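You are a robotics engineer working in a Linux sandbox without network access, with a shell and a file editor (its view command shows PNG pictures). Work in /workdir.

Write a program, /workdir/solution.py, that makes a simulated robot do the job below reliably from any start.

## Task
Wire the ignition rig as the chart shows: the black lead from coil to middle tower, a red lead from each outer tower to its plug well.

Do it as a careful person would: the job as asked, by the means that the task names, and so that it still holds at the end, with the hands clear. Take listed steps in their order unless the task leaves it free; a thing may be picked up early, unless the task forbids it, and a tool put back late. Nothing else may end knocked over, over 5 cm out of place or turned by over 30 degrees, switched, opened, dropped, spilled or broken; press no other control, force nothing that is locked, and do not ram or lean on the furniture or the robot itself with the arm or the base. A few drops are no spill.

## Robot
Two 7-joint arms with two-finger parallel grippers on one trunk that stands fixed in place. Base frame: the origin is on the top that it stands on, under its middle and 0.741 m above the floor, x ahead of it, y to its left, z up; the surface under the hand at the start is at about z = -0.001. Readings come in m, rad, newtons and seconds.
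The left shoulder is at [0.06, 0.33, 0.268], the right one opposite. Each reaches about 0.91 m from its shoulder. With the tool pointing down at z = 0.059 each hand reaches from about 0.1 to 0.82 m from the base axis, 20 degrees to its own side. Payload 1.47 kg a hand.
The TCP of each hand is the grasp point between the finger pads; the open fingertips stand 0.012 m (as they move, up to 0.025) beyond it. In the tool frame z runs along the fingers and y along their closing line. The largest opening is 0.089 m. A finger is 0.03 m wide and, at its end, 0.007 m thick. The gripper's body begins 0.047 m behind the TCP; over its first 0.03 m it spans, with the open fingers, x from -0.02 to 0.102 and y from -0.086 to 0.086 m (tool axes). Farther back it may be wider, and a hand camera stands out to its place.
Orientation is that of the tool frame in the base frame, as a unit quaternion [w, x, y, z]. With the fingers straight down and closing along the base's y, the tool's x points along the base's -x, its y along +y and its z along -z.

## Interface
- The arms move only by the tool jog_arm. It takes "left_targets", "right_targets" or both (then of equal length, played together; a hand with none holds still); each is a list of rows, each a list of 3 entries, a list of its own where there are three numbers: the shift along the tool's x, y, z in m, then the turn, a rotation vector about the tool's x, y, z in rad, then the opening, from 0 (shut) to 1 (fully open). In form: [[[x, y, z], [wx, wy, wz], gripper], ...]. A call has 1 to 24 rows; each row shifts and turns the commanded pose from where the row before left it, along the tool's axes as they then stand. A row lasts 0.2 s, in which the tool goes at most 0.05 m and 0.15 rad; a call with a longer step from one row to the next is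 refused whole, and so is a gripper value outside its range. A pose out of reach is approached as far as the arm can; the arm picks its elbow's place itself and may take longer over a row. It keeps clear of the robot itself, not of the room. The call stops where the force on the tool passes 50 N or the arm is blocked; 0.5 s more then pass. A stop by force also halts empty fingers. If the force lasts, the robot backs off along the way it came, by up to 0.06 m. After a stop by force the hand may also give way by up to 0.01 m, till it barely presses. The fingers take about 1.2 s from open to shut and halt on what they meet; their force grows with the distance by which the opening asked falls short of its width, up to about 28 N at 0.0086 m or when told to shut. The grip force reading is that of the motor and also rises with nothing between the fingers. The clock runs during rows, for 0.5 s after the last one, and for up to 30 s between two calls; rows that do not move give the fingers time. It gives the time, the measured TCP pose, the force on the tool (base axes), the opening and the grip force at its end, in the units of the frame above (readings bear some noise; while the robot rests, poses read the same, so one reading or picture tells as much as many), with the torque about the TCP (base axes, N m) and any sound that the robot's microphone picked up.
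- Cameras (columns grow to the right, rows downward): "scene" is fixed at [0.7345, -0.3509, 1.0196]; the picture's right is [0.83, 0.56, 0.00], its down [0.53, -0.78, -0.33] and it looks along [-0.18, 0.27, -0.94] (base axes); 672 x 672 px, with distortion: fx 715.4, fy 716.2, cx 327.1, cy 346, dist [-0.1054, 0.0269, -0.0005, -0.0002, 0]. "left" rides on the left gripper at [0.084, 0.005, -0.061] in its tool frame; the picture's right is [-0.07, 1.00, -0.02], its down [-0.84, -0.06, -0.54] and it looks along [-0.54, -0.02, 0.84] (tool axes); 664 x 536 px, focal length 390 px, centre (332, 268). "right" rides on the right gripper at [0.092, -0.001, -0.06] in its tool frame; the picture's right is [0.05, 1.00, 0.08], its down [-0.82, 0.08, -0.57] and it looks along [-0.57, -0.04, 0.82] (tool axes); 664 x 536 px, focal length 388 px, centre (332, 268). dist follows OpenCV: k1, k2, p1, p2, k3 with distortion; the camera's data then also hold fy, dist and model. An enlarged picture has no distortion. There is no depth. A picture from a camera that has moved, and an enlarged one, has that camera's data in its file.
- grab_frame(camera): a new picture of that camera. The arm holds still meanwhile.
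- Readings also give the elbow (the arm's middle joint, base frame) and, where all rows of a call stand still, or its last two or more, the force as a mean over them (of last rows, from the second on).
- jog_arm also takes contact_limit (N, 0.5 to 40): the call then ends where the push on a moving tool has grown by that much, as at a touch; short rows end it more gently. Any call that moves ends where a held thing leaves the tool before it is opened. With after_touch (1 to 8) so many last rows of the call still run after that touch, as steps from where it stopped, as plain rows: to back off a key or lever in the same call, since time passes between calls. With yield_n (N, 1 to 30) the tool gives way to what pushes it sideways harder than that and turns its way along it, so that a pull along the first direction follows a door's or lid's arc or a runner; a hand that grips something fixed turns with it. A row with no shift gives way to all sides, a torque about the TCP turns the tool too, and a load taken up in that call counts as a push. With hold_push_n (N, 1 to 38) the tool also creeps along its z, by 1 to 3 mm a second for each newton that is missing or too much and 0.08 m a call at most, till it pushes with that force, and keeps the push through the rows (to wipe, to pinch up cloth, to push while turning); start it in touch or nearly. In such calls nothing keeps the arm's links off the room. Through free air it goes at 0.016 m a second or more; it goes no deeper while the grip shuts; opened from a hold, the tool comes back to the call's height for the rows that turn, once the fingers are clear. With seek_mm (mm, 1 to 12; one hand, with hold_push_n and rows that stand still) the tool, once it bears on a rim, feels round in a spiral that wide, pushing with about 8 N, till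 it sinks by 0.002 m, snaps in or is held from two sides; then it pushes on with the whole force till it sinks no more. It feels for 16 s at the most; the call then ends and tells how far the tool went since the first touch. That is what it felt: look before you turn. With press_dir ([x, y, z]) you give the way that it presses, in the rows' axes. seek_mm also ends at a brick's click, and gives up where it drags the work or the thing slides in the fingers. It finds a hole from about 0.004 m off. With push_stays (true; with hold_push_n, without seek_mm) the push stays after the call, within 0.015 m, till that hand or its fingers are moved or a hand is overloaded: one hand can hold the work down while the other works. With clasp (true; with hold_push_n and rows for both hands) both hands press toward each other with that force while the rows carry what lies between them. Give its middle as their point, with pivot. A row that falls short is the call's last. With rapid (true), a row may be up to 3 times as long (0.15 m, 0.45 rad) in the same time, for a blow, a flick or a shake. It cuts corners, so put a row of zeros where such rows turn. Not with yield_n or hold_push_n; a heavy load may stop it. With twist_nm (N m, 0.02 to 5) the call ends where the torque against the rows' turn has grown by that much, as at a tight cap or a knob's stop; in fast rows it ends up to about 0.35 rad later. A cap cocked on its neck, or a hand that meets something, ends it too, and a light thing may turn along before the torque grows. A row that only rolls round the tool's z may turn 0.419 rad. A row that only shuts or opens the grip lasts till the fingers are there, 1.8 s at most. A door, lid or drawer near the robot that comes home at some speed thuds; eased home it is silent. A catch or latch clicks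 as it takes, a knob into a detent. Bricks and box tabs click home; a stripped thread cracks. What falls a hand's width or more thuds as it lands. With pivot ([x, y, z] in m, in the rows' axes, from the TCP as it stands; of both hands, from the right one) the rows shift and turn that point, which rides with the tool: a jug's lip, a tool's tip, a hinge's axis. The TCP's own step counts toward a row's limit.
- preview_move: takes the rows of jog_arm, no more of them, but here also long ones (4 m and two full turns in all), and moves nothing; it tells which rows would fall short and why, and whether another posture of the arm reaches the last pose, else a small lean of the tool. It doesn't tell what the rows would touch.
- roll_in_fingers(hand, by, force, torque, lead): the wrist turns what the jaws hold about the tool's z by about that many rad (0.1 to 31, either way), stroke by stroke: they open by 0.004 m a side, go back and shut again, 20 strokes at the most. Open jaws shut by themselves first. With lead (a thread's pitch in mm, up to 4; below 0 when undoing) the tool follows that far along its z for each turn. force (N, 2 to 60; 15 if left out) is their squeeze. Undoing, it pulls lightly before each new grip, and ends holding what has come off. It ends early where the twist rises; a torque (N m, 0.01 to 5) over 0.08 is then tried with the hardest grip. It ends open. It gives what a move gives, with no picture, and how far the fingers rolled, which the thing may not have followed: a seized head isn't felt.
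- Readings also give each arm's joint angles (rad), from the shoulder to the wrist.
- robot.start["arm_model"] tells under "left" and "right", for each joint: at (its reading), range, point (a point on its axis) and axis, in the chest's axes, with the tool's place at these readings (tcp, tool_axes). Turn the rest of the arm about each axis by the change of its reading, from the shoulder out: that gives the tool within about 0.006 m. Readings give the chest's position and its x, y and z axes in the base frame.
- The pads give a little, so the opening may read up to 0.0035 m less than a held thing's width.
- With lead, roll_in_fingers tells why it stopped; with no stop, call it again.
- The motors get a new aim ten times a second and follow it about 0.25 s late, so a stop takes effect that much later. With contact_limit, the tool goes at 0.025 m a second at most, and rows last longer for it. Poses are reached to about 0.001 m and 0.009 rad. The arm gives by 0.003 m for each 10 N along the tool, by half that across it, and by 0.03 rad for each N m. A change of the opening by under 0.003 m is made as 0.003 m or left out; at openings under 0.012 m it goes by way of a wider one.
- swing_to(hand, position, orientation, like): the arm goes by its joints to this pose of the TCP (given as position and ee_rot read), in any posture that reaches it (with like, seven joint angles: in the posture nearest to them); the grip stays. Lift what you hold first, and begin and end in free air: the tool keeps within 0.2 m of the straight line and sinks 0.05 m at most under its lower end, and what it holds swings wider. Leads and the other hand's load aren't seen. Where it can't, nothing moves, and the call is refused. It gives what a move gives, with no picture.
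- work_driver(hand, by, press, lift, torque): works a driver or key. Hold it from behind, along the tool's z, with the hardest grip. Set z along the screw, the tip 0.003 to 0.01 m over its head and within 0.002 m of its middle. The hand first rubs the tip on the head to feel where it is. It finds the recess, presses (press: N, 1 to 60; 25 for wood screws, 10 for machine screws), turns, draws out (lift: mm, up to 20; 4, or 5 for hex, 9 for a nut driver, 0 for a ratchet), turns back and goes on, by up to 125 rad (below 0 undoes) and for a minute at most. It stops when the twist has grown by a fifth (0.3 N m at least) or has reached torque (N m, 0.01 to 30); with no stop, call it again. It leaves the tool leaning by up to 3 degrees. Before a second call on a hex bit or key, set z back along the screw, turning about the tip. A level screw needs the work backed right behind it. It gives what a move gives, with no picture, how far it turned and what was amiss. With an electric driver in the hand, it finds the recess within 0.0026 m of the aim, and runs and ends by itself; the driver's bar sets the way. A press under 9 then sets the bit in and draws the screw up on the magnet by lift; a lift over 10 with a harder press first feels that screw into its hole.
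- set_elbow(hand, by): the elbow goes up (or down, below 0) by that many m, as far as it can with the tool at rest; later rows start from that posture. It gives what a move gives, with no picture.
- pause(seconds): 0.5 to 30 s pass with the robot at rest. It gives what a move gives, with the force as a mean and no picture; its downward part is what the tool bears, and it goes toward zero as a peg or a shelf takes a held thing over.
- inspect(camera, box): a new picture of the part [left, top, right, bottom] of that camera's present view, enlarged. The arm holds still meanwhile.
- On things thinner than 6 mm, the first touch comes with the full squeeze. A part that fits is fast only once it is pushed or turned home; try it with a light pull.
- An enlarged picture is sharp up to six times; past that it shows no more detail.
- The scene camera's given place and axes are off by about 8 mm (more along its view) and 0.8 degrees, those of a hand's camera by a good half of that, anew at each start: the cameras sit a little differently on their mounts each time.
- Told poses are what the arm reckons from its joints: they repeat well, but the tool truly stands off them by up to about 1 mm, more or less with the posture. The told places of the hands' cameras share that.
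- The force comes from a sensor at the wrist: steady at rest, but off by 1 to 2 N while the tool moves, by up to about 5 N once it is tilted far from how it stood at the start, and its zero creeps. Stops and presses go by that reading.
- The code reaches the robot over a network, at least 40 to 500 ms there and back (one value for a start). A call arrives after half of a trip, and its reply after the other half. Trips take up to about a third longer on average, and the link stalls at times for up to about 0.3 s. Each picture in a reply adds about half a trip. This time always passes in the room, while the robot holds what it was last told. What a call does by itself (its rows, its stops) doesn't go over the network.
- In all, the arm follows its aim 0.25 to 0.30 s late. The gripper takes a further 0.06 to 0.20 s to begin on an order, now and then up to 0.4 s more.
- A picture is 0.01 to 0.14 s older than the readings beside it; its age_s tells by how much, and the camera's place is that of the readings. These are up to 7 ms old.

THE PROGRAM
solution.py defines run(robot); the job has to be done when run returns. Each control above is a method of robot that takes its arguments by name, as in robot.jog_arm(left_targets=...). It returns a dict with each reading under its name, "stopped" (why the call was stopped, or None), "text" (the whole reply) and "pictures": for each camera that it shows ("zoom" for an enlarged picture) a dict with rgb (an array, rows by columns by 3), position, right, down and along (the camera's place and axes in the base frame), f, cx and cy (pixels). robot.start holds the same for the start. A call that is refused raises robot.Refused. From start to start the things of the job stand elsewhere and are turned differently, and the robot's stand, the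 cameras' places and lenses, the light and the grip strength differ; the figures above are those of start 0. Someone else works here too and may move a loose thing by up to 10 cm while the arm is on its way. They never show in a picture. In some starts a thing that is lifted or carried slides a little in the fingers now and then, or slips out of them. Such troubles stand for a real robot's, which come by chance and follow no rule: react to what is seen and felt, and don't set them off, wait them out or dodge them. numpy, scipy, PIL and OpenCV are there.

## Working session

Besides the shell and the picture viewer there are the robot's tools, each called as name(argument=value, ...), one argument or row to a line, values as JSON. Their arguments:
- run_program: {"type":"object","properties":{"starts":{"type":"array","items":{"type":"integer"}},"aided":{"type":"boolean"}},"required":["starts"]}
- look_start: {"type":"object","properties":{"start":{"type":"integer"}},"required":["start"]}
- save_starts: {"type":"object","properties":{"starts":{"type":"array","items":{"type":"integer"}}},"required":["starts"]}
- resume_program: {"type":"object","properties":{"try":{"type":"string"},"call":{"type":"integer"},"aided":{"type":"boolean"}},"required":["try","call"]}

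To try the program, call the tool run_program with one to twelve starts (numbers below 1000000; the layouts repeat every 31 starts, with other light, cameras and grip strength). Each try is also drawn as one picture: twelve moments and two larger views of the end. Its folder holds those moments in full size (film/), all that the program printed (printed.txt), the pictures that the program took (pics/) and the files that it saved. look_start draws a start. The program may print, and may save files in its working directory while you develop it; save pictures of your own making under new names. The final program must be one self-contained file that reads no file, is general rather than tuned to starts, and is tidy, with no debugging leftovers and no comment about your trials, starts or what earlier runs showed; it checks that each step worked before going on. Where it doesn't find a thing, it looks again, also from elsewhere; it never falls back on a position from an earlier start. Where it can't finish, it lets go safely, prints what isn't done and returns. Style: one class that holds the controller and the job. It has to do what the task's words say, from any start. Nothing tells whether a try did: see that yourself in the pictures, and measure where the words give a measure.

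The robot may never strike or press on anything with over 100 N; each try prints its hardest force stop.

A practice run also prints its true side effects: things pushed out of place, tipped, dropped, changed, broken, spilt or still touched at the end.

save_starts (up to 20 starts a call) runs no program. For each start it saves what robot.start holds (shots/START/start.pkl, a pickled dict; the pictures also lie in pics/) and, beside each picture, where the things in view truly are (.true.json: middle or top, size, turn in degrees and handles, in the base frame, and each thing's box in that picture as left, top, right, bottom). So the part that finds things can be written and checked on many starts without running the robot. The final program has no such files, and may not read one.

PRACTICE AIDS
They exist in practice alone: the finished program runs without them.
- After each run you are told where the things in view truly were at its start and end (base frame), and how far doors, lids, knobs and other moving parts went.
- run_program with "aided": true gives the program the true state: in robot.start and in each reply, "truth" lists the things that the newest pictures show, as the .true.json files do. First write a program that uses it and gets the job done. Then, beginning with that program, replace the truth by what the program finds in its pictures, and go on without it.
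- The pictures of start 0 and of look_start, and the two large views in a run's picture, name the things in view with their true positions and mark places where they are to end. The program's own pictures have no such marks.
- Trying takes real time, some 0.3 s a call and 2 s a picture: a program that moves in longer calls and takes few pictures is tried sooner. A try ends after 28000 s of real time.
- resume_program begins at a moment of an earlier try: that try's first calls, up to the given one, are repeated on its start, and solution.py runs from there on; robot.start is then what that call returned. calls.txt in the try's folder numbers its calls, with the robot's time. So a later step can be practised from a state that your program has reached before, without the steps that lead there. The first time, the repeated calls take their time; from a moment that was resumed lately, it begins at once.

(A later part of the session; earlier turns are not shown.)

```bash
cd /workdir && cat src/40_boots.py; cat dev/tags.py
```

```text
    # ---------------------------------------------------------------- finding boots

    def take_grey(self, view):
        board = self.from_rig([*itertools.product(np.linspace(-0.3, 0.3, 60), (-0.072, 0.08, 0.11), [0])])
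        pixels = self.project(view, board)[0]
        self.grey[self.hand] = np.median(self.sample(view.rgb, pixels[self.in_picture(view, pixels)]), 0)

    def add_tints(self, view):
        """Give a fresh view its maps of how red, black and brassy it is, and where it can see."""
        view.smooth = cv2.GaussianBlur(np.float32(view.rgb * (160 / self.grey[self.hand])), (0, 0), 0.7)
        r, g, b = cv2.split(np.log(view.smooth + 10))
        red = r - g - 0.6 * excess(g, b)
        black = np.log(190) - np.max([r, g, b], axis=0) - 2 * excess(abs(r - b), 0.12)
        brass = g - b - excess(r - g, 0.5)
        view.tints = np.float32(np.dstack([red, black, brass, self.past_fingers(view)])).clip(0)
        return view

    def open_views(self, views, point):
        """The views that show a point, with neither the rig nor a finger in the way."""
        steps = np.arange(0.016, 0.16, 0.008)[:, None]
        return [view for view in views if self.sample(view.tints, self.project(view, point)[0])[3] > 0.99
                and self.rig_distance(point + steps * unit(view.origin - point)).min() > 0]

    @staticmethod
    def outline(view, face, axis):
        """Points on a boot's outline as seen in a view, their outward directions and weights."""
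        toward = unit(view.origin - face)
        side = unit(np.cross(axis, toward))
        facing = np.sum(axis * toward, axis=-1, keepdims=True)
        frame = np.stack([axis, side, -np.sign(facing) * np.cross(side, axis)], axis=-2)
        broadside = np.sqrt(excess(1, facing ** 2))
        covered = ON_PIN & (OUTLINE[:, 0] * broadside < -facing * BARREL_RADIUS)
        covered |= AT_PIN_FOOT & (OUTLINE[:, 2] * facing > 0)
        weight = ~covered * np.clip(2.5 * broadside - 0.7, 0.05, 1)
        return face[..., None, :] + OUTLINE[:, :3] @ frame, OUTLINE[:, 3:5] @ frame[..., :2, :], weight

    def likeness(self, views, colour, faces, axes, gap):
        """How well boots in these poses stand out in the views: their bodies, and their pins."""
        sums = weights = 0
        for view in views:
            points, outward, weight = self.outline(view, faces, axes)
            inner, outer = (self.sample(view.tints, self.project(view, points + way * gap * outward)[0])
                            for way in (-1, 1))
            step = inner - outer
            step = np.where(ON_PIN, step[..., 2] / 0.35, step[..., COLOURS.index(colour)] / 0.5)
            weight = weight * (inner[..., 3] * outer[..., 3] > 0.99)
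            sums += weight * np.tanh(step)
            weights += weight
        return np.array([sums[:, part].sum(1) / (weights[:, part].sum(1) + 3) for part in (~ON_PIN, ON_PIN)])

    def match_boot(self, views, colour, faces, axes, gaps=(0.003, 0.0025, 0.002, 0.0015, 0.0015)):
        """The best of these poses, bettered by drawing new ones round the best few."""
        for gap in gaps:
            body, pin = self.likeness(views, colour, faces, axes, gap)
            best = np.argsort(-2 * body - pin)[:12]
            boot = Record(colour=colour, face=faces[best[0]], axis=axes[best[0]],
                          body=body[best[0]], pin=pin[best[0]], tied=None, crook=np.inf, urgency=0)
            elite = np.hstack([faces, axes])[best]
            drawn = elite[0] + self.random.normal(0, 0.3, (200, len(best))) @ (elite - elite.mean(0))
            drawn[0] = elite[0]
            faces, axes = drawn[:, :3], unit(drawn[:, 3:])
        return boot

    def find_edges(self, view, colour, face, axis, reach):
        """For each point of the outline the nearest strong edge, and a weighted normal to it."""
        points, outward, weight = self.outline(view, face, axis)
        pixels, depth = self.project(view, points)
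        normals = unit(self.project(view, points + 0.001 * outward)[0] - pixels)
        span = max(reach * view.focal[0] / depth.mean(), 2.0)
        offsets = np.linspace(-1, 1, 41)
        lines = pixels[:, None] + span * offsets[:, None] * normals[:, None]
        inner, outer = (lines + way * max(0.8, span / 8) * normals[:, None] for way in (-1, 1))
        step = self.sample(view.tints, inner) - self.sample(view.tints, outer)
        step = np.where(ON_PIN[:, None], step[..., 2], step[..., COLOURS.index(colour)])
        strength = length(self.sample(view.smooth, inner) - self.sample(view.smooth, outer))
        strength *= (1 - 0.4 * offsets ** 2) * np.clip(0.4 + 20 * step, 0.2, 1)
        peak = excess(strength, 0.7 * strength.max(1, keepdims=True)) + 1e-9
        peak *= abs(offsets - offsets[strength.argmax(1), None]) < 0.4
        edges = (peak[..., None] * lines).sum(1) / peak.sum(1, keepdims=True)
        clear = self.sample(view.tints, lines)[..., 3].min(1) > 0.99
        weight = weight * clear * np.tanh(strength.max(1) / 12) * np.where(AT_PIN_TIP, 0.2, 0.5)
        return edges, normals / (0.2 * span), weight

    @staticmethod
    def posed(boot, change):
        return boot.face + change[..., :3], unit(boot.axis + change[..., 3:])

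    def refine_boot(self, views, boot, freedom, guess=0.0, reaches=(0.002, 0.001, 0.0005, 0.0003)):
        """Fit the outline to the edges. Each row of freedom is a likely shift and tilt of the boot."""
        def residuals(x):
            parts = [x]
            for view, (edges, normals, weight) in zip(views, found):
                pixels = self.project(view, self.outline(view, *self.posed(boot, x @ freedom))[0])[0]
                off = ((pixels - edges) * normals).sum(1)
                parts.append(weight * off / np.sqrt(1 + off ** 2 / 4))
            return np.concatenate(parts)

        x = guess + np.zeros(len(freedom))
        face, axis = self.posed(boot, x @ freedom)
        for reach in reaches:
            found = [self.find_edges(view, boot.colour, face, axis, reach) for view in views]
            x = least_squares(residuals, x, method="lm", ftol=1e-4).x
            face, axis = self.posed(boot, x @ freedom)
        body, pin = self.likeness(views, boot.colour, face[None], axis[None], 0.0015)[:, 0]
        return Record(**{**vars(boot), "face": face, "axis": axis, "body": body, "pin": pin})

    def thick_spots(self, views, colour):
        """Places off the rig where the views agree on something of a barrel's colour and girth."""
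        cells = np.mgrid[-0.48:0.48:0.004, -0.28:0.40:0.004, 0.0005:0.19:0.004].reshape(3, -1).T
        cells, girths = self.from_rig(cells), np.array([3, 4, 5, 6, 8, 10, 13])
        votes = seen = 0
        for view in views:
            tint = view.tints[..., COLOURS.index(colour)]
            cores = np.array([cv2.dilate(cv2.erode(tint, disc(girth)), disc(girth // 3))
                              - cv2.morphologyEx(tint, cv2.MORPH_OPEN, disc(3 * girth)) for girth in girths])
            pixels, depth = self.project(view, cells)
            clear = self.sample(view.tints[..., 3], pixels) > 0.99
            col, row = (pixels * clear[:, None]).round().astype(int).T
            scale = np.searchsorted(girths[1:], 0.0058 * view.focal[0] / depth)
            votes += clear * np.clip(cores[scale, row, col] / 0.5, 0, 1)
            seen += clear
        score = votes / np.maximum(seen + 0.5, 2.5)
        cells, score = cells[score > 0.4], score[score > 0.4]
        score *= self.rig_distance(cells) > 0.005
        spots = []
        while len(spots) < 30 and score.any():
            spots.append(cells[score.argmax()])
            score *= length(cells - spots[-1]) > 0.016
        return spots

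    def find_boots(self, views, colour):
        """The boots of a colour that are in no socket, the plainest first."""
        axes = np.repeat(all_round(250), 4, axis=0)
        ahead = np.tile([0.006, 0.012, 0.018, 0.024], 250)[:, None]
        found, boots = [], []
        for spot in self.thick_spots(views, colour):
            open_views = self.open_views(views, spot)
            if len(open_views) > 1:
                faces = spot + ahead * axes + self.random.normal(0, 0.001, axes.shape)
                boot = self.match_boot(open_views, colour, faces, axes)
                if boot.body > 0.35:
                    found.append(self.refine_boot(open_views, boot, ANY_WAY))
        for boot in sorted(found, key=lambda boot: -2 * boot.body - boot.pin):
            middle = self.middle(boot)
            to_others = np.reshape([self.middle(other) - middle for other in boots], (-1, 3))
            seen_alone = sum((length(np.cross(unit(view.origin - middle), to_others)) > 0.012).all()
                             for view in self.open_views(views, middle))
            if boot.body > 0.3 and seen_alone > 1 and self.rig_distance(middle) > 0.004:
                boots.append(boot)
        return boots

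    @staticmethod
    def is_plain(boot):
        return boot.pin > 0.15 and 2 * boot.body + boot.pin > 1.5

    @staticmethod
    def middle(boot):
        return boot.face - BARREL_LENGTH / 2 * boot.axis

    def gauge(self, grip, colour):
        """Measure how the boot sits between the fingers."""
        place, axes = self.pose()
        held = axes @ grip.axes
        meant = Record(colour=colour, face=place + axes @ grip.face, axis=held[:, 2])
        view = self.add_tints(self.picture(meant.face - 0.008 * meant.axis, 0.075))
        view.tints[..., 3] = 1
        freedom = np.hstack([IN_FINGERS[:, :3] @ held.T, IN_FINGERS[:, 3:] @ held.T])
        guess = np.zeros(len(freedom))
        for gap, spread in ((0.0015, 1.0), (0.0006, 0.4), (0.0003, 0.2)):
            drawn = self.random.normal(guess, spread, (1500, len(guess)))
            likeness = self.likeness([view], colour, *self.posed(meant, drawn @ freedom), gap)
            guess = drawn[(70 * likeness.sum(0) - length(drawn) ** 2).argmax()]
        boot = self.refine_boot([view], meant, freedom, guess, (0.0007, 0.0004, 0.0003))
        tilted = turn(turn_between(meant.axis, boot.axis)) @ held
        return Record(face=axes.T @ (boot.face - place), axes=axes.T @ tilted, body=boot.body, pin=boot.pin)

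"""tags.py cols scale run:tag[:i,j,..] ..."""
from off import *
n=int(sys.argv[1]); sc=float(sys.argv[2]); ims=[]
for a in sys.argv[3:]:
    r,tag,*sel=a.split(':'); L=[l for l in log_of(r) if 'pic' in l]
    L=[l for l in L if l['tag']==tag] if not tag[0].isdigit() else [l for l in L if str(l['call']) in tag.split(',')]
    if sel: L=[L[int(i)] for i in sel[0].split(',') if int(i)<len(L)]
    for l in L:
        im=cv2.resize(cv2.imread(l['file'])[...,::-1],None,fx=sc,fy=sc,interpolation=cv2.INTER_AREA if sc<1 else cv2.INTER_CUBIC)
        cv2.putText(im,f"{r} {l['call']}",(3,14),0,.45,(0,255,0),1); ims.append(im)
common.grid(ims,n,'/workdir/view/m.png')
```

```bash
cd /workdir/dev && python tags.py 4 0.55 052_start333:407,415,443,498,526 052_start330:209,216,222
```

```text
(no output)
```

View /workdir/view/m.png

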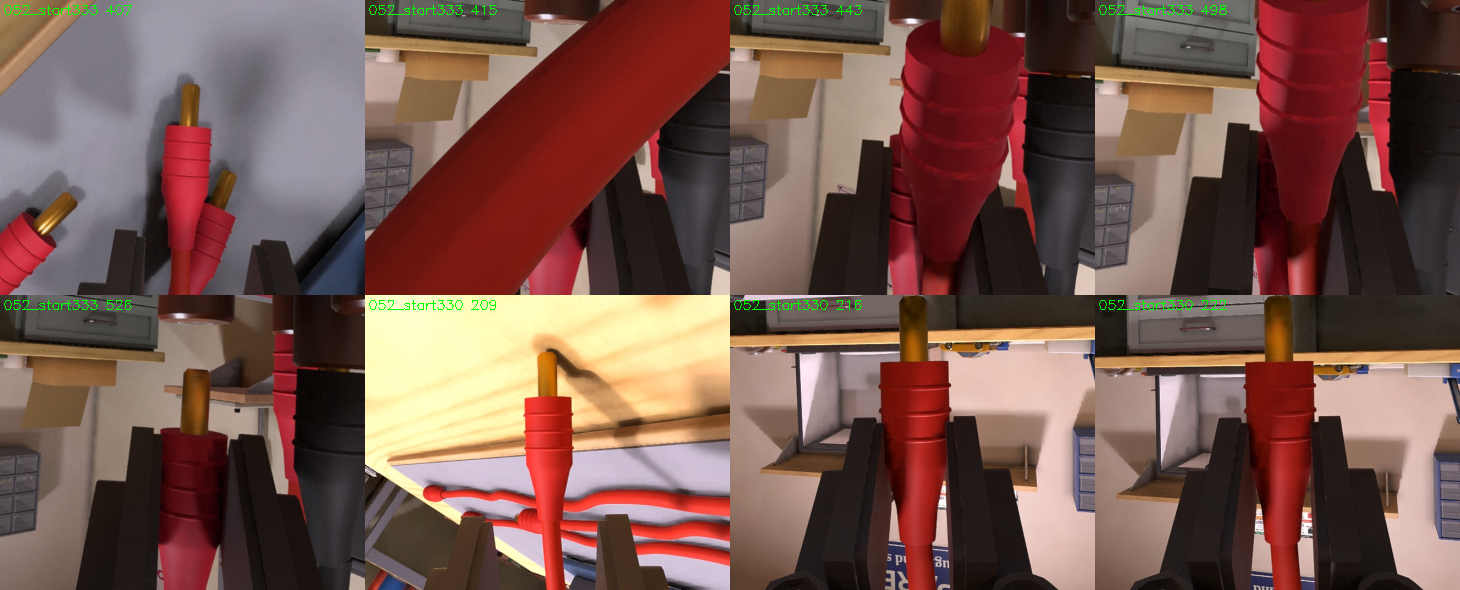

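```bash
cd /workdir; ls; wc -l src/*; cat src/00_head.py src/10_control.py
```

```text
__pycache__
dev
pics
runs
shots
solution.py
src
start0
view
  186 src/00_head.py
  252 src/10_control.py
   91 src/20_camera.py
  134 src/30_rig.py
  107 src/35_chart.py
  176 src/40_boots.py
  160 src/50_leads.py
  183 src/60_plan.py
  184 src/70_act.py
   66 src/80_job.py
 1539 total
"""Wire the ignition rig: the black lead from coil to middle tower, then the red leads by the chart.

Each boot is found in 3D with a hand camera, gripped with the hand leaning, turned pin down
and pressed in till it clicks and seats. Lengths are in metres, in the base frame unless said otherwise.
"""
import itertools
from types import SimpleNamespace as Record

import cv2
import numpy as np
from scipy.optimize import least_squares, linear_sum_assignment
from scipy.spatial import cKDTree
from scipy.spatial.transform import Rotation

UP = np.array([0.0, 0.0, 1.0])
HANDS = ("left", "right")
STILL = (np.zeros(3), np.zeros(3))

# The rig's own frame: origin under its middle on the board, x toward the coil, z up.
SOCKETS = {
    "1": (-0.190, 0.0, 0.064), "2": (-0.130, 0.0, 0.064),
    "3": (-0.070, 0.0, 0.064), "4": (-0.010, 0.0, 0.064),
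    "A": (0.061, -0.024, 0.102), "B": (0.061, 0.024, 0.102),
    "C": (0.109, 0.024, 0.102), "D": (0.109, -0.024, 0.102),
    "middle": (0.085, 0.0, 0.112), "coil": (0.195, 0.0, 0.106),
}
SURVEYS = [  # sets of places from which the leads are looked at
    [(-0.16, 0.08, 0.52), (-0.13, 0.35, 0.40), (0.13, 0.35, 0.40), (0.16, 0.08, 0.52)],
    [(0.35, 0.15, 0.42), (0.25, -0.25, 0.44), (-0.10, -0.25, 0.44), (-0.35, 0.15, 0.42)],
]
BOARD, BOARD_THICKNESS = np.array([(-0.400, -0.080), (0.400, 0.224)]), 0.008  # two opposite corners
RIG_BOXES = [(0.0, 0.240, 0.062, 0.010), (-0.100, 0.123, 0.036, 0.064)]  # x, half x, half y, top
RIG_DRUMS = [(0.085, 0.0, 0.049, 0.085), (0.195, 0.0, 0.027, 0.094)]  # x, y, radius, top

# The chart's sheet leans back. Marks on it: to the right of its drawn disc's middle, and above that.
SHEET_AXES = np.array([(1.0, 0.0, 0.0), (0.0, 0.5, 0.866)])
SHEET = np.array([(-0.286, -0.162), (0.134, 0.135)])  # two opposite corners
CHART_PRINT = [  # rounded boxes: middle, half sizes, radius, darkness
    (0, 0, 0, 0, 0.048, 1.0), (0.092, 0, 0, 0, 0.008, 1.2), (-0.167, -0.006, 0.097, 0.032, 0.004, 0.2),
    *[(u, v, 0, 0, 0.012, -0.7) for u in (-0.023, 0.023) for v in (-0.023, 0.023)],
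    (-0.080, 0.114, 0.188, 0.008, 0, 0.55), (-0.092, 0.090, 0.176, 0.005, 0, 0.35),
    (-0.129, -0.123, 0.138, 0.006, 0, 0.45)]
WELL_NUMBERS = [(-0.2436 + 0.0504 * k, 0.0) for k in range(4)]  # 1 to 4 in the drawing
RED_FIGURES = [(-0.1524 + 0.085 * k, -0.101) for k in range(4)]  # what follows "A to" ... "D to"
CHART_PRINT += [(u, v, 0.004, 0.009, 0, 0.5) for u, v in WELL_NUMBERS + RED_FIGURES]
CHART_HOLD = np.array([(-0.076, 0.175), (-0.076, 0.125)])  # over the middle of its top edge, and on it
CHART_ASIDE = (0.076, 0.53, 0.0)  # in the rig's frame: with its disc over this, it is out of the way

# A boot is given by the middle of its face and by the axis along which its pin points.
PIN_LENGTH, PIN_RADIUS = 0.016, 0.0034
BARREL_LENGTH, BARREL_RADIUS = 0.024, 0.0085
BOOT_LENGTH = 0.044
OUTLINE = np.array(  # along the axis, sideways, toward the outline's top; outward along, sideways
    [(s / 1000, side * across / 1000, front / 1000, ahead, side * (1 - ahead))
     for side in (-1, 1) for s, across, front, ahead in [
         (16, 0.5, 2.35, 1), (16, 1.4, 1.95, 1), (13.5, 3.4, 0, 0), (11.5, 3.4, 0, 0), (9.5, 3.4, 0, 0),
         (7, 3.4, 0, 0), (4.5, 3.4, 0, 0), (2, 3.4, 0, 0), (0, 0.6, -3.35, 1), (0, 1.8, -2.9, 1),
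         (0, 0.6, 8.5, 1), (0, 2.0, 8.25, 1), (0, 4.6, 7.15, 1), (0, 5.9, 6.1, 1), (0, 7.0, 4.8, 1),
         (0, 7.7, 3.6, 1), (-1.5, 8.5, 0, 0), (-4, 8.5, 0, 0), (-9, 8.5, 0, 0), (-15, 8.5, 0, 0),
         (-21.5, 8.5, 0, 0), (-27, 7.35, 0, 0), (-31, 6.4, 0, 0), (-35, 5.45, 0, 0), (-39, 4.95, 0, 0),
         (-42, 4.7, 0, 0)]])
ON_PIN, AT_PIN_TIP = OUTLINE[:, 0] > 0, OUTLINE[:, 0] > 0.015
AT_PIN_FOOT = (OUTLINE[:, 0] == 0) & (abs(OUTLINE[:, 1]) < PIN_RADIUS)
ANY_WAY = np.diag([0.004] * 3 + [0.15] * 3)  # how far a roughly found boot may be shifted and tilted
IN_FINGERS = np.array([  # the same for a held one, in its own axes
    (0.001, 0, 0, 0, 0, 0), (0, 0.0007, 0, 0, 0, 0), (0, 0, 0.003, 0, 0, 0),
    (0.0015, 0, 0, 0.1, 0, 0), (0, 0, 0, 0, 0.02, 0)])
COLOURS = ("red", "black")
CABLE_RADIUS = 0.0035
CABLE_LENGTH = {"black": 0.261, "red": 0.424}

# The hand, in the tool frame.
WIDE, OPEN, NARROW, SHUT = 0.033, 0.025, 0.021, 0.0
FULL_OPENING = 0.089
FINGER = np.array([(x, y, z) for x in (-0.016, 0.016)  # a hull round a finger, y from its pad
                   for y, z in [(-0.0007, 0.026), (0.013, 0.026), (0.036, -0.035), (-0.0007, -0.035)]])
FINGER_WIDTH = 0.03
FINGER_CORNER = np.array([-FINGER_WIDTH / 2, 0.0, 0.0247])
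HAND_BALLS = np.array(  # x, y, z, radius
    [(x, side * y, z, radius) for side in (-1, 1) for x, y, z, radius in [
        (-0.0125, 0.0165, 0.0222, 0.0035), (0.0, 0.016, 0.021, 0.004),
        (0.0125, 0.0165, 0.0222, 0.0035), (-0.007, 0.018, 0.006, 0.008),
        (0.007, 0.018, 0.006, 0.008), (0.0, 0.018, -0.010, 0.014), (0.0, 0.026, -0.026, 0.014),
        (0.0, 0.044, -0.040, 0.009), (0.0, 0.056, -0.044, 0.008), (-0.008, 0.040, -0.058, 0.012),
        (0.008, 0.040, -0.058, 0.012), (0.0, 0.026, -0.078, 0.028), (0.0, 0.020, -0.102, 0.034),
        (0.0, 0.014, -0.130, 0.039)]]
    + [(0.0, 0.0, -0.068, 0.024), (-0.038, 0.0, -0.102, 0.025), (0.065, 0.0, -0.108, 0.016),
       (0.0, 0.0, -0.165, 0.045), (0.0, 0.0, -0.210, 0.046), (0.0, 0.0, -0.255, 0.052)])
ON_FINGERS = np.r_[HAND_BALLS[:, 2] > -0.05, False]  # of these and of the camera's ball
# A grip: the pin's lean from the tool's x toward its z, how far the fingers pass the boot's axis,
# and how far its face stands ahead of them.
GRIPS = np.array([*itertools.product((0.1, 0.35, 0.6, 0.8, 1.0), (0.005, 0.007, 0.013), (0.004,)),
                  *itertools.product((0.6, 0.8, 1.0), (0.005, 0.007), (-0.005,))])
OVER_LOOPS = 0.38  # at this height the hand is clear of all that stands on the rig
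STAND_OFF = 0.06  # the hand comes at a boot from this far back
HOVER = 0.028  # a carried boot's face stops this high over its socket
ON_RIM = 0.0135  # a pushed boot whose face stays higher than this has missed the hole
RIM_PUSH, FULL_PUSH, SEAT_PUSH = 5.5, 41.0, 20.0  # newtons: on a rim, till the click, after the click
STIFFNESS = 3300.0  # of the arm, in newtons a metre
PROBES = [(0, 0)] + [(radius, first + k * np.pi / 3)  # where the hole is felt for: how far off, which way
                     for radius, first in [(0.0018, 0), (0.0031, np.pi / 6), (0.0038, 0)]
                     for k in (0, 3, 1, 4, 2, 5)]

# The numbers that make a plan, each with its least and greatest value and its usual change.
DRAFT = np.array(
    [(0, 99, 0), (0.02, 1.05, 0.12), (0.004, 0.014, 0.0012), (-0.006, 0.006, 0.002)]  # choice, grip
    + [(-9, 9, 0.1), (-9, 12, 0.15), (0.035, 0.2, 0.02)]  # hand at boot, at socket; last height
    + 2 * [(-2, 2, 0.04), (-2, 2, 0.04), (0.11, 0.4, 0.025), (0, 1, 0.2), (0, 1, 0.2)]  # way points
    + 7 * [(-4, 4, 0.35)])  # the first posture
# A carry in steps, as weights of its key points: where the boot is, how far it has swung and spun.
ROUTE_STEPS = np.maximum(1 - abs(np.r_[0, np.linspace(1, 4, 16), 4.5, 5, 6][:, None] - np.arange(7)), 0)
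SEED_LOW = np.array([-1.0, -0.6, -0.9, 1.0, -2.8, -1.0, -2.8])  # postures with the elbow up
SEED_HIGH = np.array([1.4, 0.8, 0.9, 2.6, 2.8, 2.0, 2.8])


def unit(v):
    return v / np.maximum(np.linalg.norm(v, axis=-1, keepdims=True), 1e-12)


def length(v):
    return np.linalg.norm(v, axis=-1)


def turn(rotvec):
    """Rotation matrices for rotation vectors of any batch shape."""
    rotvec = np.asarray(rotvec, float)
    return Rotation.from_rotvec(rotvec.reshape(-1, 3)).as_matrix().reshape(rotvec.shape + (3,))


def turn_between(a, b):
    """The least rotation vector that takes direction a to direction b."""
    axis = np.cross(a, b)
    return unit(axis) * np.arctan2(length(axis), np.sum(a * b, axis=-1))[..., None]


def bearing(v):
    return np.arctan2(v[..., 1], v[..., 0])


def level(angle):
    """Level unit vectors with these bearings."""
    return np.stack([np.cos(angle), np.sin(angle), np.zeros_like(angle)], axis=-1)


def all_round(count):
    """Directions spread evenly over the sphere."""
    z = np.linspace(-1, 1, count)[:, None]
    return level(2.39996 * np.arange(count)) * np.sqrt(1 - z ** 2) + z * UP


def disc(radius):
    return cv2.getStructuringElement(cv2.MORPH_ELLIPSE, (2 * radius + 1, 2 * radius + 1))


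def wrapped(angle):
    return (angle + np.pi) % (2 * np.pi) - np.pi


def excess(value, limit):
    return np.maximum(value - limit, 0)


class IgnitionJob:
    """The robot's controller and the job. A step that fails raises RuntimeError."""

    def __init__(self, robot):
        self.robot = robot
        self.now = dict(robot.start)
        self.random = np.random.default_rng(0)
        self.hand = "right"
        self.opening = dict.fromkeys(HANDS, FULL_OPENING)
        self.mount, self.mount_error = {}, {}
        for self.hand in HANDS:
            place, axes = self.pose()
            view = self.as_view(robot.start["pictures"][self.hand])
            self.mount[self.hand] = (axes.T @ (view.origin - place), axes.T @ view.axes)
        self.rig_origin, self.rig_axes = np.zeros(3), np.eye(3)
        self.grey = {}  # the board's colour in each hand's camera
        self.wiring = []  # for each lead, in the order of the work: colour, socket, socket
        self.loose = np.zeros((0, 3))  # where boots lay before the present lead was taken up
        self.plugged = {}  # socket -> colour of the boot in it
        self.arches = {}  # first socket of a lead -> points along its cable
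        self.views = []  # of the latest survey
        self.stand = None  # of the chart: the middle of its drawn disc, and its yaw
        self.chart = np.zeros((0, 3))  # points on the chart and under it

    # ---------------------------------------------------------------- moving the arm

    def call(self, control, **arguments):
        reply = getattr(self.robot, control)(**arguments)
        self.now.update(reply)
        return reply

    def reading(self, name):
        return np.array(self.now[f"{self.hand}_{name}"], float)

    def pose(self):
        quaternion = np.roll(self.reading("ee_rot"), -1)
        return self.reading("position"), Rotation.from_quat(quaternion).as_matrix()

    def jog(self, steps, control="jog_arm", **options):
        """Send (shift, turn) steps in the tool's axes, with the opening that is set."""
        grip = self.opening[self.hand] / FULL_OPENING
        rows = [[[*map(float, shift)], [*map(float, spin)], grip] for shift, spin in steps]
        for first in range(0, len(rows), 24):
            reply = self.call(control, **{f"{self.hand}_targets": rows[first:first + 24]}, **options)
            if reply["stopped"]:
                break
        return reply

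        self.opening[self.hand] = opening
        self.jog([STILL])

    def steps_through(self, poses, pace, turn_pace):
        place, axes = self.pose()
        steps = []
        for goal, goal_axes in poses:
            spin = Rotation.from_matrix(axes.T @ goal_axes).as_rotvec()
            count = int(max(length(goal - place) / pace, length(spin) / turn_pace)) + 1
            steps += [((axes @ turn(spin * k / count)).T @ (goal - place) / count, spin / count)
                      for k in range(count)]
            place, axes = goal, goal_axes
        return steps

    def follow(self, poses, pace=0.04, **options):
        """Go through the poses on straight lines; tell whether the last one was reached."""
        reply = self.jog(self.steps_through(poses, pace, 0.145) + [STILL], **options)
        (place, axes), (goal, goal_axes) = self.pose(), poses[-1]
        return not reply["stopped"] and length(place - goal) < 0.006 and abs(axes - goal_axes).max() < 0.06

    def can_follow(self, poses):
        reply = self.jog(self.steps_through(poses, np.inf, np.inf), "preview_move")
        return not str(reply.get(f"{self.hand} hand would fall short")).startswith("row")

    def raised(self, joints, height):
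        """The clearest straight way up from a posture to a height: where it ends, and its cost."""
        places, axes, pivots, _ = self.forward(joints[None])
        rise = excess(height, places[0, 2])
        drifts = np.vstack([(pivots[0, 0] - places[0]) * [1, 1, 0], level(np.arange(6) * np.pi / 3)])
        paths = places + np.linspace(0, rise * (UP + 0.6 * drifts), 8, axis=1)
        postures, misses = self.track(np.tile(joints, (7, 1)), paths, np.tile(axes, (7, 8, 1, 1)))
        costs = (100 * misses.max(1) + 0.1 * self.strain(postures[:, -1])
                 + self.risk(postures.reshape(-1, 7)).reshape(misses.shape).sum(1))
        best = costs.argmin()
        return Record(pose=(paths[best, -1], axes[0]), joints=postures[best, -1], rise=rise, cost=costs[best])

    def strays(self, swing):
        """Whether the tool would stray so far in this swing that the arm may take a way of its own."""
        places = self.forward(swing)[0]
        line = np.linspace(places[0], places[-1], len(swing))
        return length(places - line).max() > 0.13 or places[:, 2].min() < line[:, 2].min() - 0.03

    def travel(self, joints):
        """Swing through free air to a posture, going as high as it takes to clear the room."""
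        routes = []
        for height in (0.0, 0.30, OVER_LOOPS, OVER_LOOPS + 0.08):
            start, end = self.raised(self.reading("joint angles"), height), self.raised(joints, height)
            swing = np.linspace(start.joints, end.joints, 25)
            doubt = self.strays(swing) and height <= OVER_LOOPS
            if height >= OVER_LOOPS or not doubt and self.posture_clearance(swing).min() > 0.025:
                routes.append((height + doubt + start.cost + self.risk(swing).sum() + end.cost, start, end))
        for _, start, end in sorted(routes, key=lambda route: route[0]):
            if length(self.pose()[0] - start.pose[0]) > 0.01 and not self.follow([start.pose]):
                continue
            place, axes = end.pose
            orientation = np.roll(Rotation.from_matrix(axes).as_quat(), 1)
            try:
                reply = self.call("swing_to", hand=self.hand, position=place.tolist(),
                                  orientation=orientation.tolist(), like=end.joints.tolist())
            except self.robot.Refused:
                continue
            return not reply["stopped"] and self.follow([(self.forward(joints[None])[0][0], axes)])
        return False

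    def park(self):
        """Bring the hand up and back to its own shoulder's side."""
        side = 1 if self.hand == "left" else -1
        self.follow([self.raised(self.reading("joint angles"), OVER_LOOPS).pose])
        place, axes = np.array([0.25, side * 0.30, 0.40]), np.diag([-1.0, 1.0, -1.0])
        spins = turn(np.linspace(0, 2 * np.pi, 8, endpoint=False)[:, None] * UP) @ axes
        joints = self.best_posture(np.tile(place, (8, 1)), spins)
        return joints is not None and self.travel(joints)

    def change_hands(self):
        self.park()
        self.hand = HANDS[self.hand == HANDS[0]]

    # ---------------------------------------------------------------- kinematics

    def forward(self, joints):
        """Tool places, tool axes, joint points and joint axes for a batch of postures."""
        model = self.robot.start["arm_model"][self.hand]
        axes, shift = np.tile(np.eye(3), (len(joints), 1, 1)), np.array(self.now["chest position"])
        pivots, hinges = [], []
        for angle, point, hinge in zip((joints - model["at"]).T, np.array(model["point"]),
                                       unit(np.array(model["axis"]))):
            pivots.append(axes @ point + shift)
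            hinges.append(axes @ hinge)
            axes = axes @ turn(angle[:, None] * hinge)
            shift = pivots[-1] - axes @ point
        tool = Rotation.from_matrix(np.transpose(model["tool_axes"])).as_matrix()
        return axes @ model["tcp"] + shift, axes @ tool, np.stack(pivots, 1), np.stack(hinges, 1)

    def solve(self, joints, places, axes, rounds):
        """Move postures toward poses with the least joint motion, as the arm itself does."""
        low, high = np.transpose(self.robot.start["arm_model"][self.hand]["range"])
        for _ in range(rounds):
            at, at_axes, pivots, hinges = self.forward(joints)
            spin = Rotation.from_matrix(axes @ at_axes.transpose(0, 2, 1)).as_rotvec()
            error = np.hstack([places - at, 0.3 * spin])
            jacobian = np.concatenate([np.cross(hinges, at[:, None] - pivots), 0.3 * hinges], 2)
            normal = jacobian.transpose(0, 2, 1) @ jacobian + 1e-4 * np.eye(6)
            step = (jacobian @ np.linalg.solve(normal, error[..., None]))[..., 0]
            step /= np.maximum(1, np.abs(step).max(1, keepdims=True) / 0.5)
            joints = np.clip(joints + step, low + 0.05, high - 0.05)
        return joints, length(error)

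    def seek_postures(self, places, axes, seeds):
        """Postures that reach the poses, each with the index of its pose."""
        index = np.repeat(np.arange(len(places)), seeds)
        joints = self.random.uniform(SEED_LOW, SEED_HIGH, (len(index), 7))
        joints[::seeds] = self.reading("joint angles")
        joints, miss = self.solve(joints, places[index], axes[index], 25)
        return joints[miss < 5e-4], index[miss < 5e-4]

    def track(self, joints, places, axes):
        """The postures that the arm takes along each path, and by how much it falls short."""
        postures, misses = [], []
        for k in range(places.shape[1]):
            joints, miss = self.solve(joints, places[:, k], axes[:, k], 4)
            postures.append(joints)
            misses.append(miss)
        return np.stack(postures, 1), np.stack(misses, 1)

    def strain(self, joints):
        """How ill postures suit the arm: joints near their ends, stretched out, elbow low."""
        low, high = np.transpose(self.robot.start["arm_model"][self.hand]["range"])
        room = np.minimum(joints - low, high - joints)
        elbow = self.forward(joints)[2][:, 3, 2]
        return (40 * (np.maximum(0.4 - room, 0) ** 2).sum(1) + 8 * np.maximum(0.33 - elbow, 0)
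                + 15 * (excess([-1.0, 0.85, -1.0], joints[:, 1::2]) ** 2).sum(1)
                + 0.5 * excess(abs(joints[:, 2]), 1.2))

    def best_posture(self, places, axes, extra=0.0):
        """The handiest clear posture for any one of the poses, or None."""
        joints, index = self.seek_postures(places, axes, 12)
        if not len(joints):
            return None
        room = self.posture_clearance(joints).min(0)
        cost = (np.broadcast_to(extra, len(places))[index] + 60 * excess(0.05, room) + 1000 * (room < 0.025)
                + self.strain(joints) + 0.25 * length(joints - self.reading("joint angles")))
        return joints[cost.argmin()] if cost.min() < 1000 else None

    # ---------------------------------------------------------------- the room

    def from_rig(self, points):
        return np.asarray(points) @ self.rig_axes.T + self.rig_origin

    def to_rig(self, points):
        return (points - self.rig_origin) @ self.rig_axes

    def socket(self, name):
        return self.from_rig(SOCKETS[name])

    def height(self, points):
        """Over the board, or beside that over the table."""
        local = self.to_rig(points)
        beside = np.maximum(BOARD[0] - local[..., :2], local[..., :2] - BOARD[1]).max(-1)
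        return local[..., 2] + np.clip(beside - 0.004, 0, BOARD_THICKNESS)

    def rig_distance(self, points):
        """Signed distance from the rig and the boots that stand in it."""
        x, y, z = np.moveaxis(self.to_rig(points), -1, 0)
        drums = RIG_DRUMS + [(a, b, 0.009, top + BARREL_LENGTH * (name in self.plugged))
                             for name, (a, b, top) in SOCKETS.items()]
        drums += [(*SOCKETS[name][:2], 0.006, SOCKETS[name][2] + BOOT_LENGTH) for name in self.plugged]
        solids = [(np.hypot(x - a, y - b) - radius, z - top) for a, b, radius, top in drums]
        solids += [(np.maximum(abs(x - a) - half_x, abs(y) - half_y), z - top)
                   for a, half_x, half_y, top in RIG_BOXES]
        return np.min([np.where((beside > 0) & (above > 0), np.hypot(beside, above),
                                np.maximum(beside, above)) for beside, above in solids], axis=0)

    @staticmethod
    def cloud_distance(cloud, points, limit):
        distance = np.full(points.shape[:-1], limit)
        if len(cloud):
            near = ((points > cloud.min(0) - limit) & (points < cloud.max(0) + limit)).all(-1)
            distance[near] = cKDTree(cloud).query(points[near], eps=0.05, distance_upper_bound=limit)[0]
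        return np.minimum(distance, limit)

    def loop_distance(self, points, limit, own):
        """Distance from the cables' loops and from what they enclose; the own lead doesn't count."""
        loops = [np.linspace(arch, arch[::-1], 14)[:7].reshape(-1, 3)
                 for name, arch in self.arches.items() if name != own]
        return self.cloud_distance(np.vstack([np.zeros((0, 3)), *loops]), points, limit) - CABLE_RADIUS

    def clearance(self, points, radii, own=None):
        """The room between balls and what is rigid, and between them and the cables' loops."""
        limit = np.max(radii) + 0.04
        trunk = np.hypot(points[..., 0], points[..., 1]) - 0.06
        chart = self.cloud_distance(self.chart, points, limit + 0.03) - 0.02
        hard = np.min([self.height(points), trunk, chart], axis=0)
        _, across, height = np.moveaxis(self.to_rig(points), -1, 0)
        near = np.maximum(abs(across) - 0.11, height - 0.21) < radii
        hard[near] = np.minimum(hard[near], self.rig_distance(points[near]))
        return np.array([hard, self.loop_distance(points, limit, own)]) - radii

    def hand_balls(self, places, axes):
        lens, lens_axes = self.mount[self.hand]
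        balls = np.vstack([HAND_BALLS, [*(lens - 0.016 * lens_axes[:, 2]), 0.022]])
        balls[:, 1] += np.sign(balls[:, 1]) * ON_FINGERS * excess(self.opening[self.hand], WIDE) / 2
        return places[..., None, :] + balls[:, :3] @ np.swapaxes(axes, -1, -2), balls[:, 3]

    def arm_balls(self, joints):
        pivots = self.forward(joints)[2]
        return np.linspace(pivots[:, 3], pivots[:, 5], 6, axis=1), 0.065

    def posture_clearance(self, joints):
        return np.minimum(self.clearance(*self.hand_balls(*self.forward(joints)[:2])).min(-1),
                          self.clearance(*self.arm_balls(joints)).min(-1))

    def risk(self, joints):
        hard, soft = self.posture_clearance(joints)
        return 40 * excess(0.04, hard) + 10 * excess(0.03, soft) + 200 * excess(0.005, soft)

    def crowding(self, points, radii, wanted, own=None):
        """The cost of sets of balls that have less room than wanted."""
        hard, soft = self.clearance(points, radii, own)
        lack, caught = excess(1, hard / wanted).max(-1), excess(0.006, soft).max(-1)
        return 3 * lack + 60 * np.log1p(excess(lack, 0.5)) + 60 * caught + 500 * excess(caught, 0.022)

    def hand_crowding(self, places, axes, own=None, margin=0.0015):
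        """The farther a part of the hand is from the fingertips, the more room it is given."""
        points, radii = self.hand_balls(places, axes)
        behind = 0.022 - self.hand_balls(np.zeros(3), np.eye(3))[0][:, 2]
        return self.crowding(points, radii, np.minimum(margin + 0.15 * behind, 0.03), own)
```

```bash
cd /workdir; cat src/60_plan.py
```

```text
    # ---------------------------------------------------------------- planning

    @staticmethod
    def grip(lean, depth, ahead):
        """A held boot in the tool frame: its face, and its axes (toward the hand, across, pin)."""
        axes = turn(np.multiply.outer(np.pi / 2 - lean, [0, 1, 0]))
        toward, pin = axes[..., 0], axes[..., 2]
        beside_tower = excess(FINGER_WIDTH * np.sin(lean), depth + 0.007)
        ahead = np.maximum(ahead, 0.003 - beside_tower / np.tan(lean))
        face = (toward * (toward @ FINGER_CORNER + depth)[..., None]
                + pin * (pin @ abs(FINGER_CORNER) + ahead)[..., None])
        x, _, z = np.moveaxis(face - np.multiply.outer(np.linspace(0, BARREL_LENGTH), pin), -1, 0)
        between_pads = np.mean((abs(x) < abs(FINGER_CORNER[0])) & (z < FINGER_CORNER[2]), axis=0)
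        return Record(face=face, axes=axes, cost=6 * (1 - between_pads) ** 2 + 500 * excess(0.007, depth))

    @staticmethod
    def tool_pose(grip, face, axes):
        """The tool's pose that gives a held boot this face and these axes."""
        tool = axes @ np.swapaxes(grip.axes, -1, -2)
        return face - (tool @ grip.face[..., None])[..., 0], tool

    @staticmethod
    def upright(side):
        """The axes of a boot that is held pin down with the hand at this bearing from it."""
        return turn(np.multiply.outer(side, UP)) @ np.diag([1.0, -1.0, -1.0])

    def shoulder(self):
        return self.forward(self.reading("joint angles")[None])[2][0, 1]

    def pose_cost(self, place, axes, own=None):
        """The cost of a pose at a boot, with the way in along the fingers and the arm's reach."""
        x, y, z = np.einsum("...i,...ij->j...", self.shoulder() - place, axes)
        to_wrist = np.hypot(np.hypot(x, y) - 0.076, z + 0.247)
        return (self.hand_crowding(place, axes, own) + 40 * excess(abs(to_wrist - 0.41), 0.18)
                + self.hand_crowding(place - 0.5 * STAND_OFF * axes[..., 2], axes, own) / 2
                + self.hand_crowding(place - STAND_OFF * axes[..., 2], axes, own) / 2)

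    def side_cost(self, side):
        """Once a red lead stands, the hand keeps to the side of the rig on which the leads lie."""
        return 20.0 * ("red" in self.plugged.values()) * ((level(side) @ self.rig_axes)[..., 1] < 0.35)

    def brushing(self, boot, points, radii):
        """The cost of balls that come near a tied boot's cable, or near the boots that lie round it."""
        clouds = [(self.arches[boot.tied][5:], 120), (boot.others, 250)] if boot.tied else []
        return sum(weight * excess(0.015, self.cloud_distance(cloud, points, 0.09) - radii).max(-1)
                   for cloud, weight in clouds)

    def take_cost(self, boot, place, axes):
        return self.pose_cost(place, axes) + sum(
            self.brushing(boot, *self.hand_balls(place - back * axes[..., 2], axes))
            for back in np.linspace(0, STAND_OFF, 3))

    def crossing_cost(self, lead, faces):
        """A red boot may cross the rig only where it passes neither through nor round the black loop."""
        x, y, _ = np.moveaxis(self.to_rig(np.linspace(faces[:, :-1], faces[:, 1:], 4)), -1, 0)
        inside = np.minimum(excess(x, SOCKETS["A"][0]), excess(0.02, abs(y)))
        return 1500 * inside.max((0, 2)) * (lead.colour == "red")

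    def snagging(self, lead, places, axes):
        """The cost of carries in which the hand sweeps so close by a loop that it could hook it."""
        points, radii = self.hand_balls(places, axes)
        strides = np.diff(points, axis=1)
        room = self.loop_distance(points[:, 1:] - strides / 2, 0.12, lead.tied) - radii - length(strides) / 2
        return 2 * excess(1, room / 0.01).max((1, 2)) ** 2

    def cable_cost(self, lead, end, faces, swing, side):
        """What carries do to a lead: a cost, and where its other end is at each step."""
        spans = CABLE_LENGTH[lead.colour] + 2 * BOOT_LENGTH - 0.12 * swing
        if lead.tied:
            gaps = faces - end[:, None]
            cost = (100 * excess(length(gaps), spans - 0.05) + 10 * excess(0.1, length(gaps[..., :2]))).sum(1)
            return cost, faces - gaps
        ends = []
        for face, span, swung in zip(faces.transpose(1, 0, 2), spans.T, swing.T):
            gap = (face - end) * [1, 1, 0]
            most = np.sqrt(np.maximum(span ** 2 - (face - end)[:, 2] ** 2, 0.1 ** 2))
            kept = np.clip(length(gap), np.minimum(0.17 + excess(0.6, swung), most), most)
            end = end + gap - unit(gap) * kept[:, None]
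            ends.append(end)
        cost = 15 * excess(length(gap), 0.24) + 30 * excess(faces[..., 2].max(1), 0.17)
        # The short lead's end leaves the board, and may go round with the hand.
        for landing in [end, faces[:, -1] - 0.2 * level(side)][:2 if lead.colour == "black" else 1]:
            (x, y, _), reach = self.to_rig(landing).T, length((landing - self.shoulder())[:, :2])
            cost += (25 * excess(0.15, y) + 15 * excess(abs(x), 0.18)
                     + 15 * excess(abs(reach - 0.53), 0.13) + 100 * excess(reach, 0.75))
        return cost, np.stack(ends, 1)

    def drafts(self, choices, count):
        """Random plans, each a row of numbers, round the grips that suit both ends of the carry."""
        rolls = np.radians(np.r_[np.arange(-180, 180, 15), -6, 6])
        sides = np.radians(np.arange(0, 360, 15)) + bearing(self.rig_axes[:, 0])
        grips = self.grip(*GRIPS.T[..., None])
        put = {name: self.pose_cost(*self.tool_pose(grips, self.socket(name), self.upright(sides)), boot.tied)
               for boot, name in choices}
        costs = []
        for boot, name in choices:
            held = turn(turn_between(-UP, boot.axis)) @ self.upright(bearing(boot.axis) + rolls)
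            take = self.take_cost(boot, *self.tool_pose(grips, boot.face, held)) + grips.cost
            costs.append(take[:, :, None] + put[name][:, None] + self.side_cost(sides) - boot.urgency)
        odds = np.exp((np.min(costs) - np.ravel(costs)) / 1.5)
        drafts = []
        for drawn in self.random.choice(len(odds), count, p=odds / odds.sum()):
            which, grip, roll, side = np.unravel_index(drawn, np.shape(costs))
            boot, goal = choices[which][0], self.socket(choices[which][1])
            haul, rise = self.random.uniform([-0.14, 0.045], [0.0 if boot.tied else 0.16, 0.1])
            first = boot.face + haul * unit(boot.face - boot.other_end) + self.random.normal(0, 0.02, 3)
            ways = np.array([first, (first + goal) / 2 + self.random.normal(0, 0.06, 3)])
            ways[:, 2] = max(goal[2] + rise, boot.face[2] + 0.025)
            turned = np.sort(self.random.uniform(0, [1.5, 1.2], (2, 2)), axis=0)
            drafts.append([which, *GRIPS[grip], rolls[roll], sides[side], rise,
                           *np.hstack([ways, turned]).flat, *self.random.uniform(SEED_LOW, SEED_HIGH)])
        return np.array(drafts)

    def unfold(self, choices, drafts, refused):
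        """The poses and postures that drafts stand for, and their costs."""
        drafts = np.clip(drafts, DRAFT[:, 0], DRAFT[:, 1])
        lead, (roll, side, rise) = choices[0][0], drafts[:, 4:7].T
        which = drafts[:, 0].astype(int)
        face, axis, end, goal = np.stack([(boot.face, boot.axis, boot.other_end, self.socket(name))
                                          for boot, name in choices], 1)[:, which]
        keys = np.zeros((len(drafts), 7, 5))
        keys[:, :2, :3] = np.stack([face, face + 0.025 * UP], 1)
        keys[:, 2:4], keys[:, 4:, 3:] = drafts[:, 7:17].reshape(-1, 2, 5), 1
        keys[:, 4, :3] = goal + 0.04 * level(side) + np.outer(rise, UP)
        keys[:, 5:, :3] = np.stack([goal + HOVER * UP, goal], 1)
        faces, (swing, share) = ROUTE_STEPS @ keys[..., :3], (ROUTE_STEPS @ keys[..., 3:]).transpose(2, 0, 1)
        cost, ends = self.cable_cost(lead, end, faces, swing, side)
        cost -= np.array([boot.urgency for boot, _ in choices])[which]
        cable = np.unwrap(bearing(ends - faces))

        # The hand spins about the boot the way that never takes it across the boot's own cable.
        first = (bearing(axis) + roll - cable[:, 0]) % (2 * np.pi)
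        swept = cable - cable[:, :1]
        spin = share * ((side - cable[:, -1]) % (2 * np.pi) - first + swept[:, -1])[:, None]
        cost += 5 * excess(abs(first[:, None] + spin - swept - np.pi).max(1), 1.6) ** 2
        cost += 0.08 * (spin - 2 * swept)[:, -1] ** 2
        held = (turn(spin[..., None] * UP) @ turn((1 - swing[..., None]) * turn_between(-UP, axis)[:, None])
                @ self.upright(bearing(axis) + roll)[:, None])
        grip = self.grip(*drafts[:, 1:4].T[..., None])
        places, axes = self.tool_pose(grip, faces, held)
        body = faces[:, 3:-3, None] + held[:, 3:-3, None, :, 2] * np.linspace(0.008, -0.1, 7)[:, None]
        strides = length(np.diff([faces, places - 0.2 * axes[..., 2], places + 0.1 * axes[..., 0]], axis=2))
        cost += (grip.cost[:, 0] + self.side_cost(side) + (strides + 100 * excess(strides, 0.065)).sum((0, 2))
                 + self.take_cost(lead, places[:, 0], axes[:, 0]) + self.crossing_cost(lead, faces)
                 + self.pose_cost(places[:, -1] - 0.002 * UP, axes[:, -1], lead.tied)
                 + self.hand_crowding(places[:, 2:-3], axes[:, 2:-3], lead.tied, 0.015).max(1)
                 + self.hand_crowding(places[:, -3:-1], axes[:, -3:-1], lead.tied).max(1)
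                 + self.snagging(lead, places[:, 2:-3], axes[:, 2:-3])
                 + self.crowding(body, BARREL_RADIUS, 0.015, lead.tied).max(1))

        ready, miss = self.solve(drafts[:, 17:], places[:, 0] - STAND_OFF * axes[:, 0, :, 2], axes[:, 0], 16)
        drafts[:, 17:] = ready
        postures, misses = self.track(ready, places, axes)
        flat = postures.reshape(-1, 7)
        toil = self.strain(flat) + self.crowding(*self.arm_balls(flat), 0.04, lead.tied)
        toil = toil.reshape(misses.shape)
        cost += (toil.max(1) + toil[:, -1] + 6 * excess(abs(np.diff(postures, axis=1)).max((1, 2)), 0.45)
                 + 3 * self.brushing(lead, *self.arm_balls(postures[:, 0]))
                 + 300 * np.sqrt(excess(np.maximum(miss, misses.max(1)), 0.001)))
        for other in refused:
            cost += 10 * (abs(postures - other.postures).max((1, 2)) < 0.7)
        return Record(draft=drafts, cost=cost, places=places, axes=axes, ready=ready, postures=postures,
                      side=side, ends=ends)

    def plan(self, choices, refused=()):
        """The best way to do one of the (boot, socket) choices, unlike those that the arm refused.

        The best of many random drafts are varied, and fewer of them kept from round to round."""
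        plans = self.unfold(choices, self.drafts(choices, 1000), refused)
        drafts, costs = plans.draft, plans.cost
        for kept in (80, 80, 60, 40, 40, 24, 24, 12, 12, 12, 6, 6, 6, 3, 3, 3):
            drafts = drafts[np.argsort(costs)[:kept], None]
            shape = (kept, 240 // kept, len(DRAFT))
            change = DRAFT[:, 2] * self.random.normal(size=shape) * (self.random.random(shape) < 0.25)
            change[:, 0] = 0
            plans = self.unfold(choices, (drafts + change).reshape(240, -1), refused)
            best = plans.cost.reshape(kept, -1).argmin(1) + shape[1] * np.arange(kept)
            drafts, costs = plans.draft[best], plans.cost[best]
        plan = Record(**{key: value[plans.cost.argmin()] for key, value in vars(plans).items()})
        plan.boot, plan.socket = choices[int(plan.draft[0])]
        plan.grip = self.grip(*plan.draft[1:4])
        return plan
```

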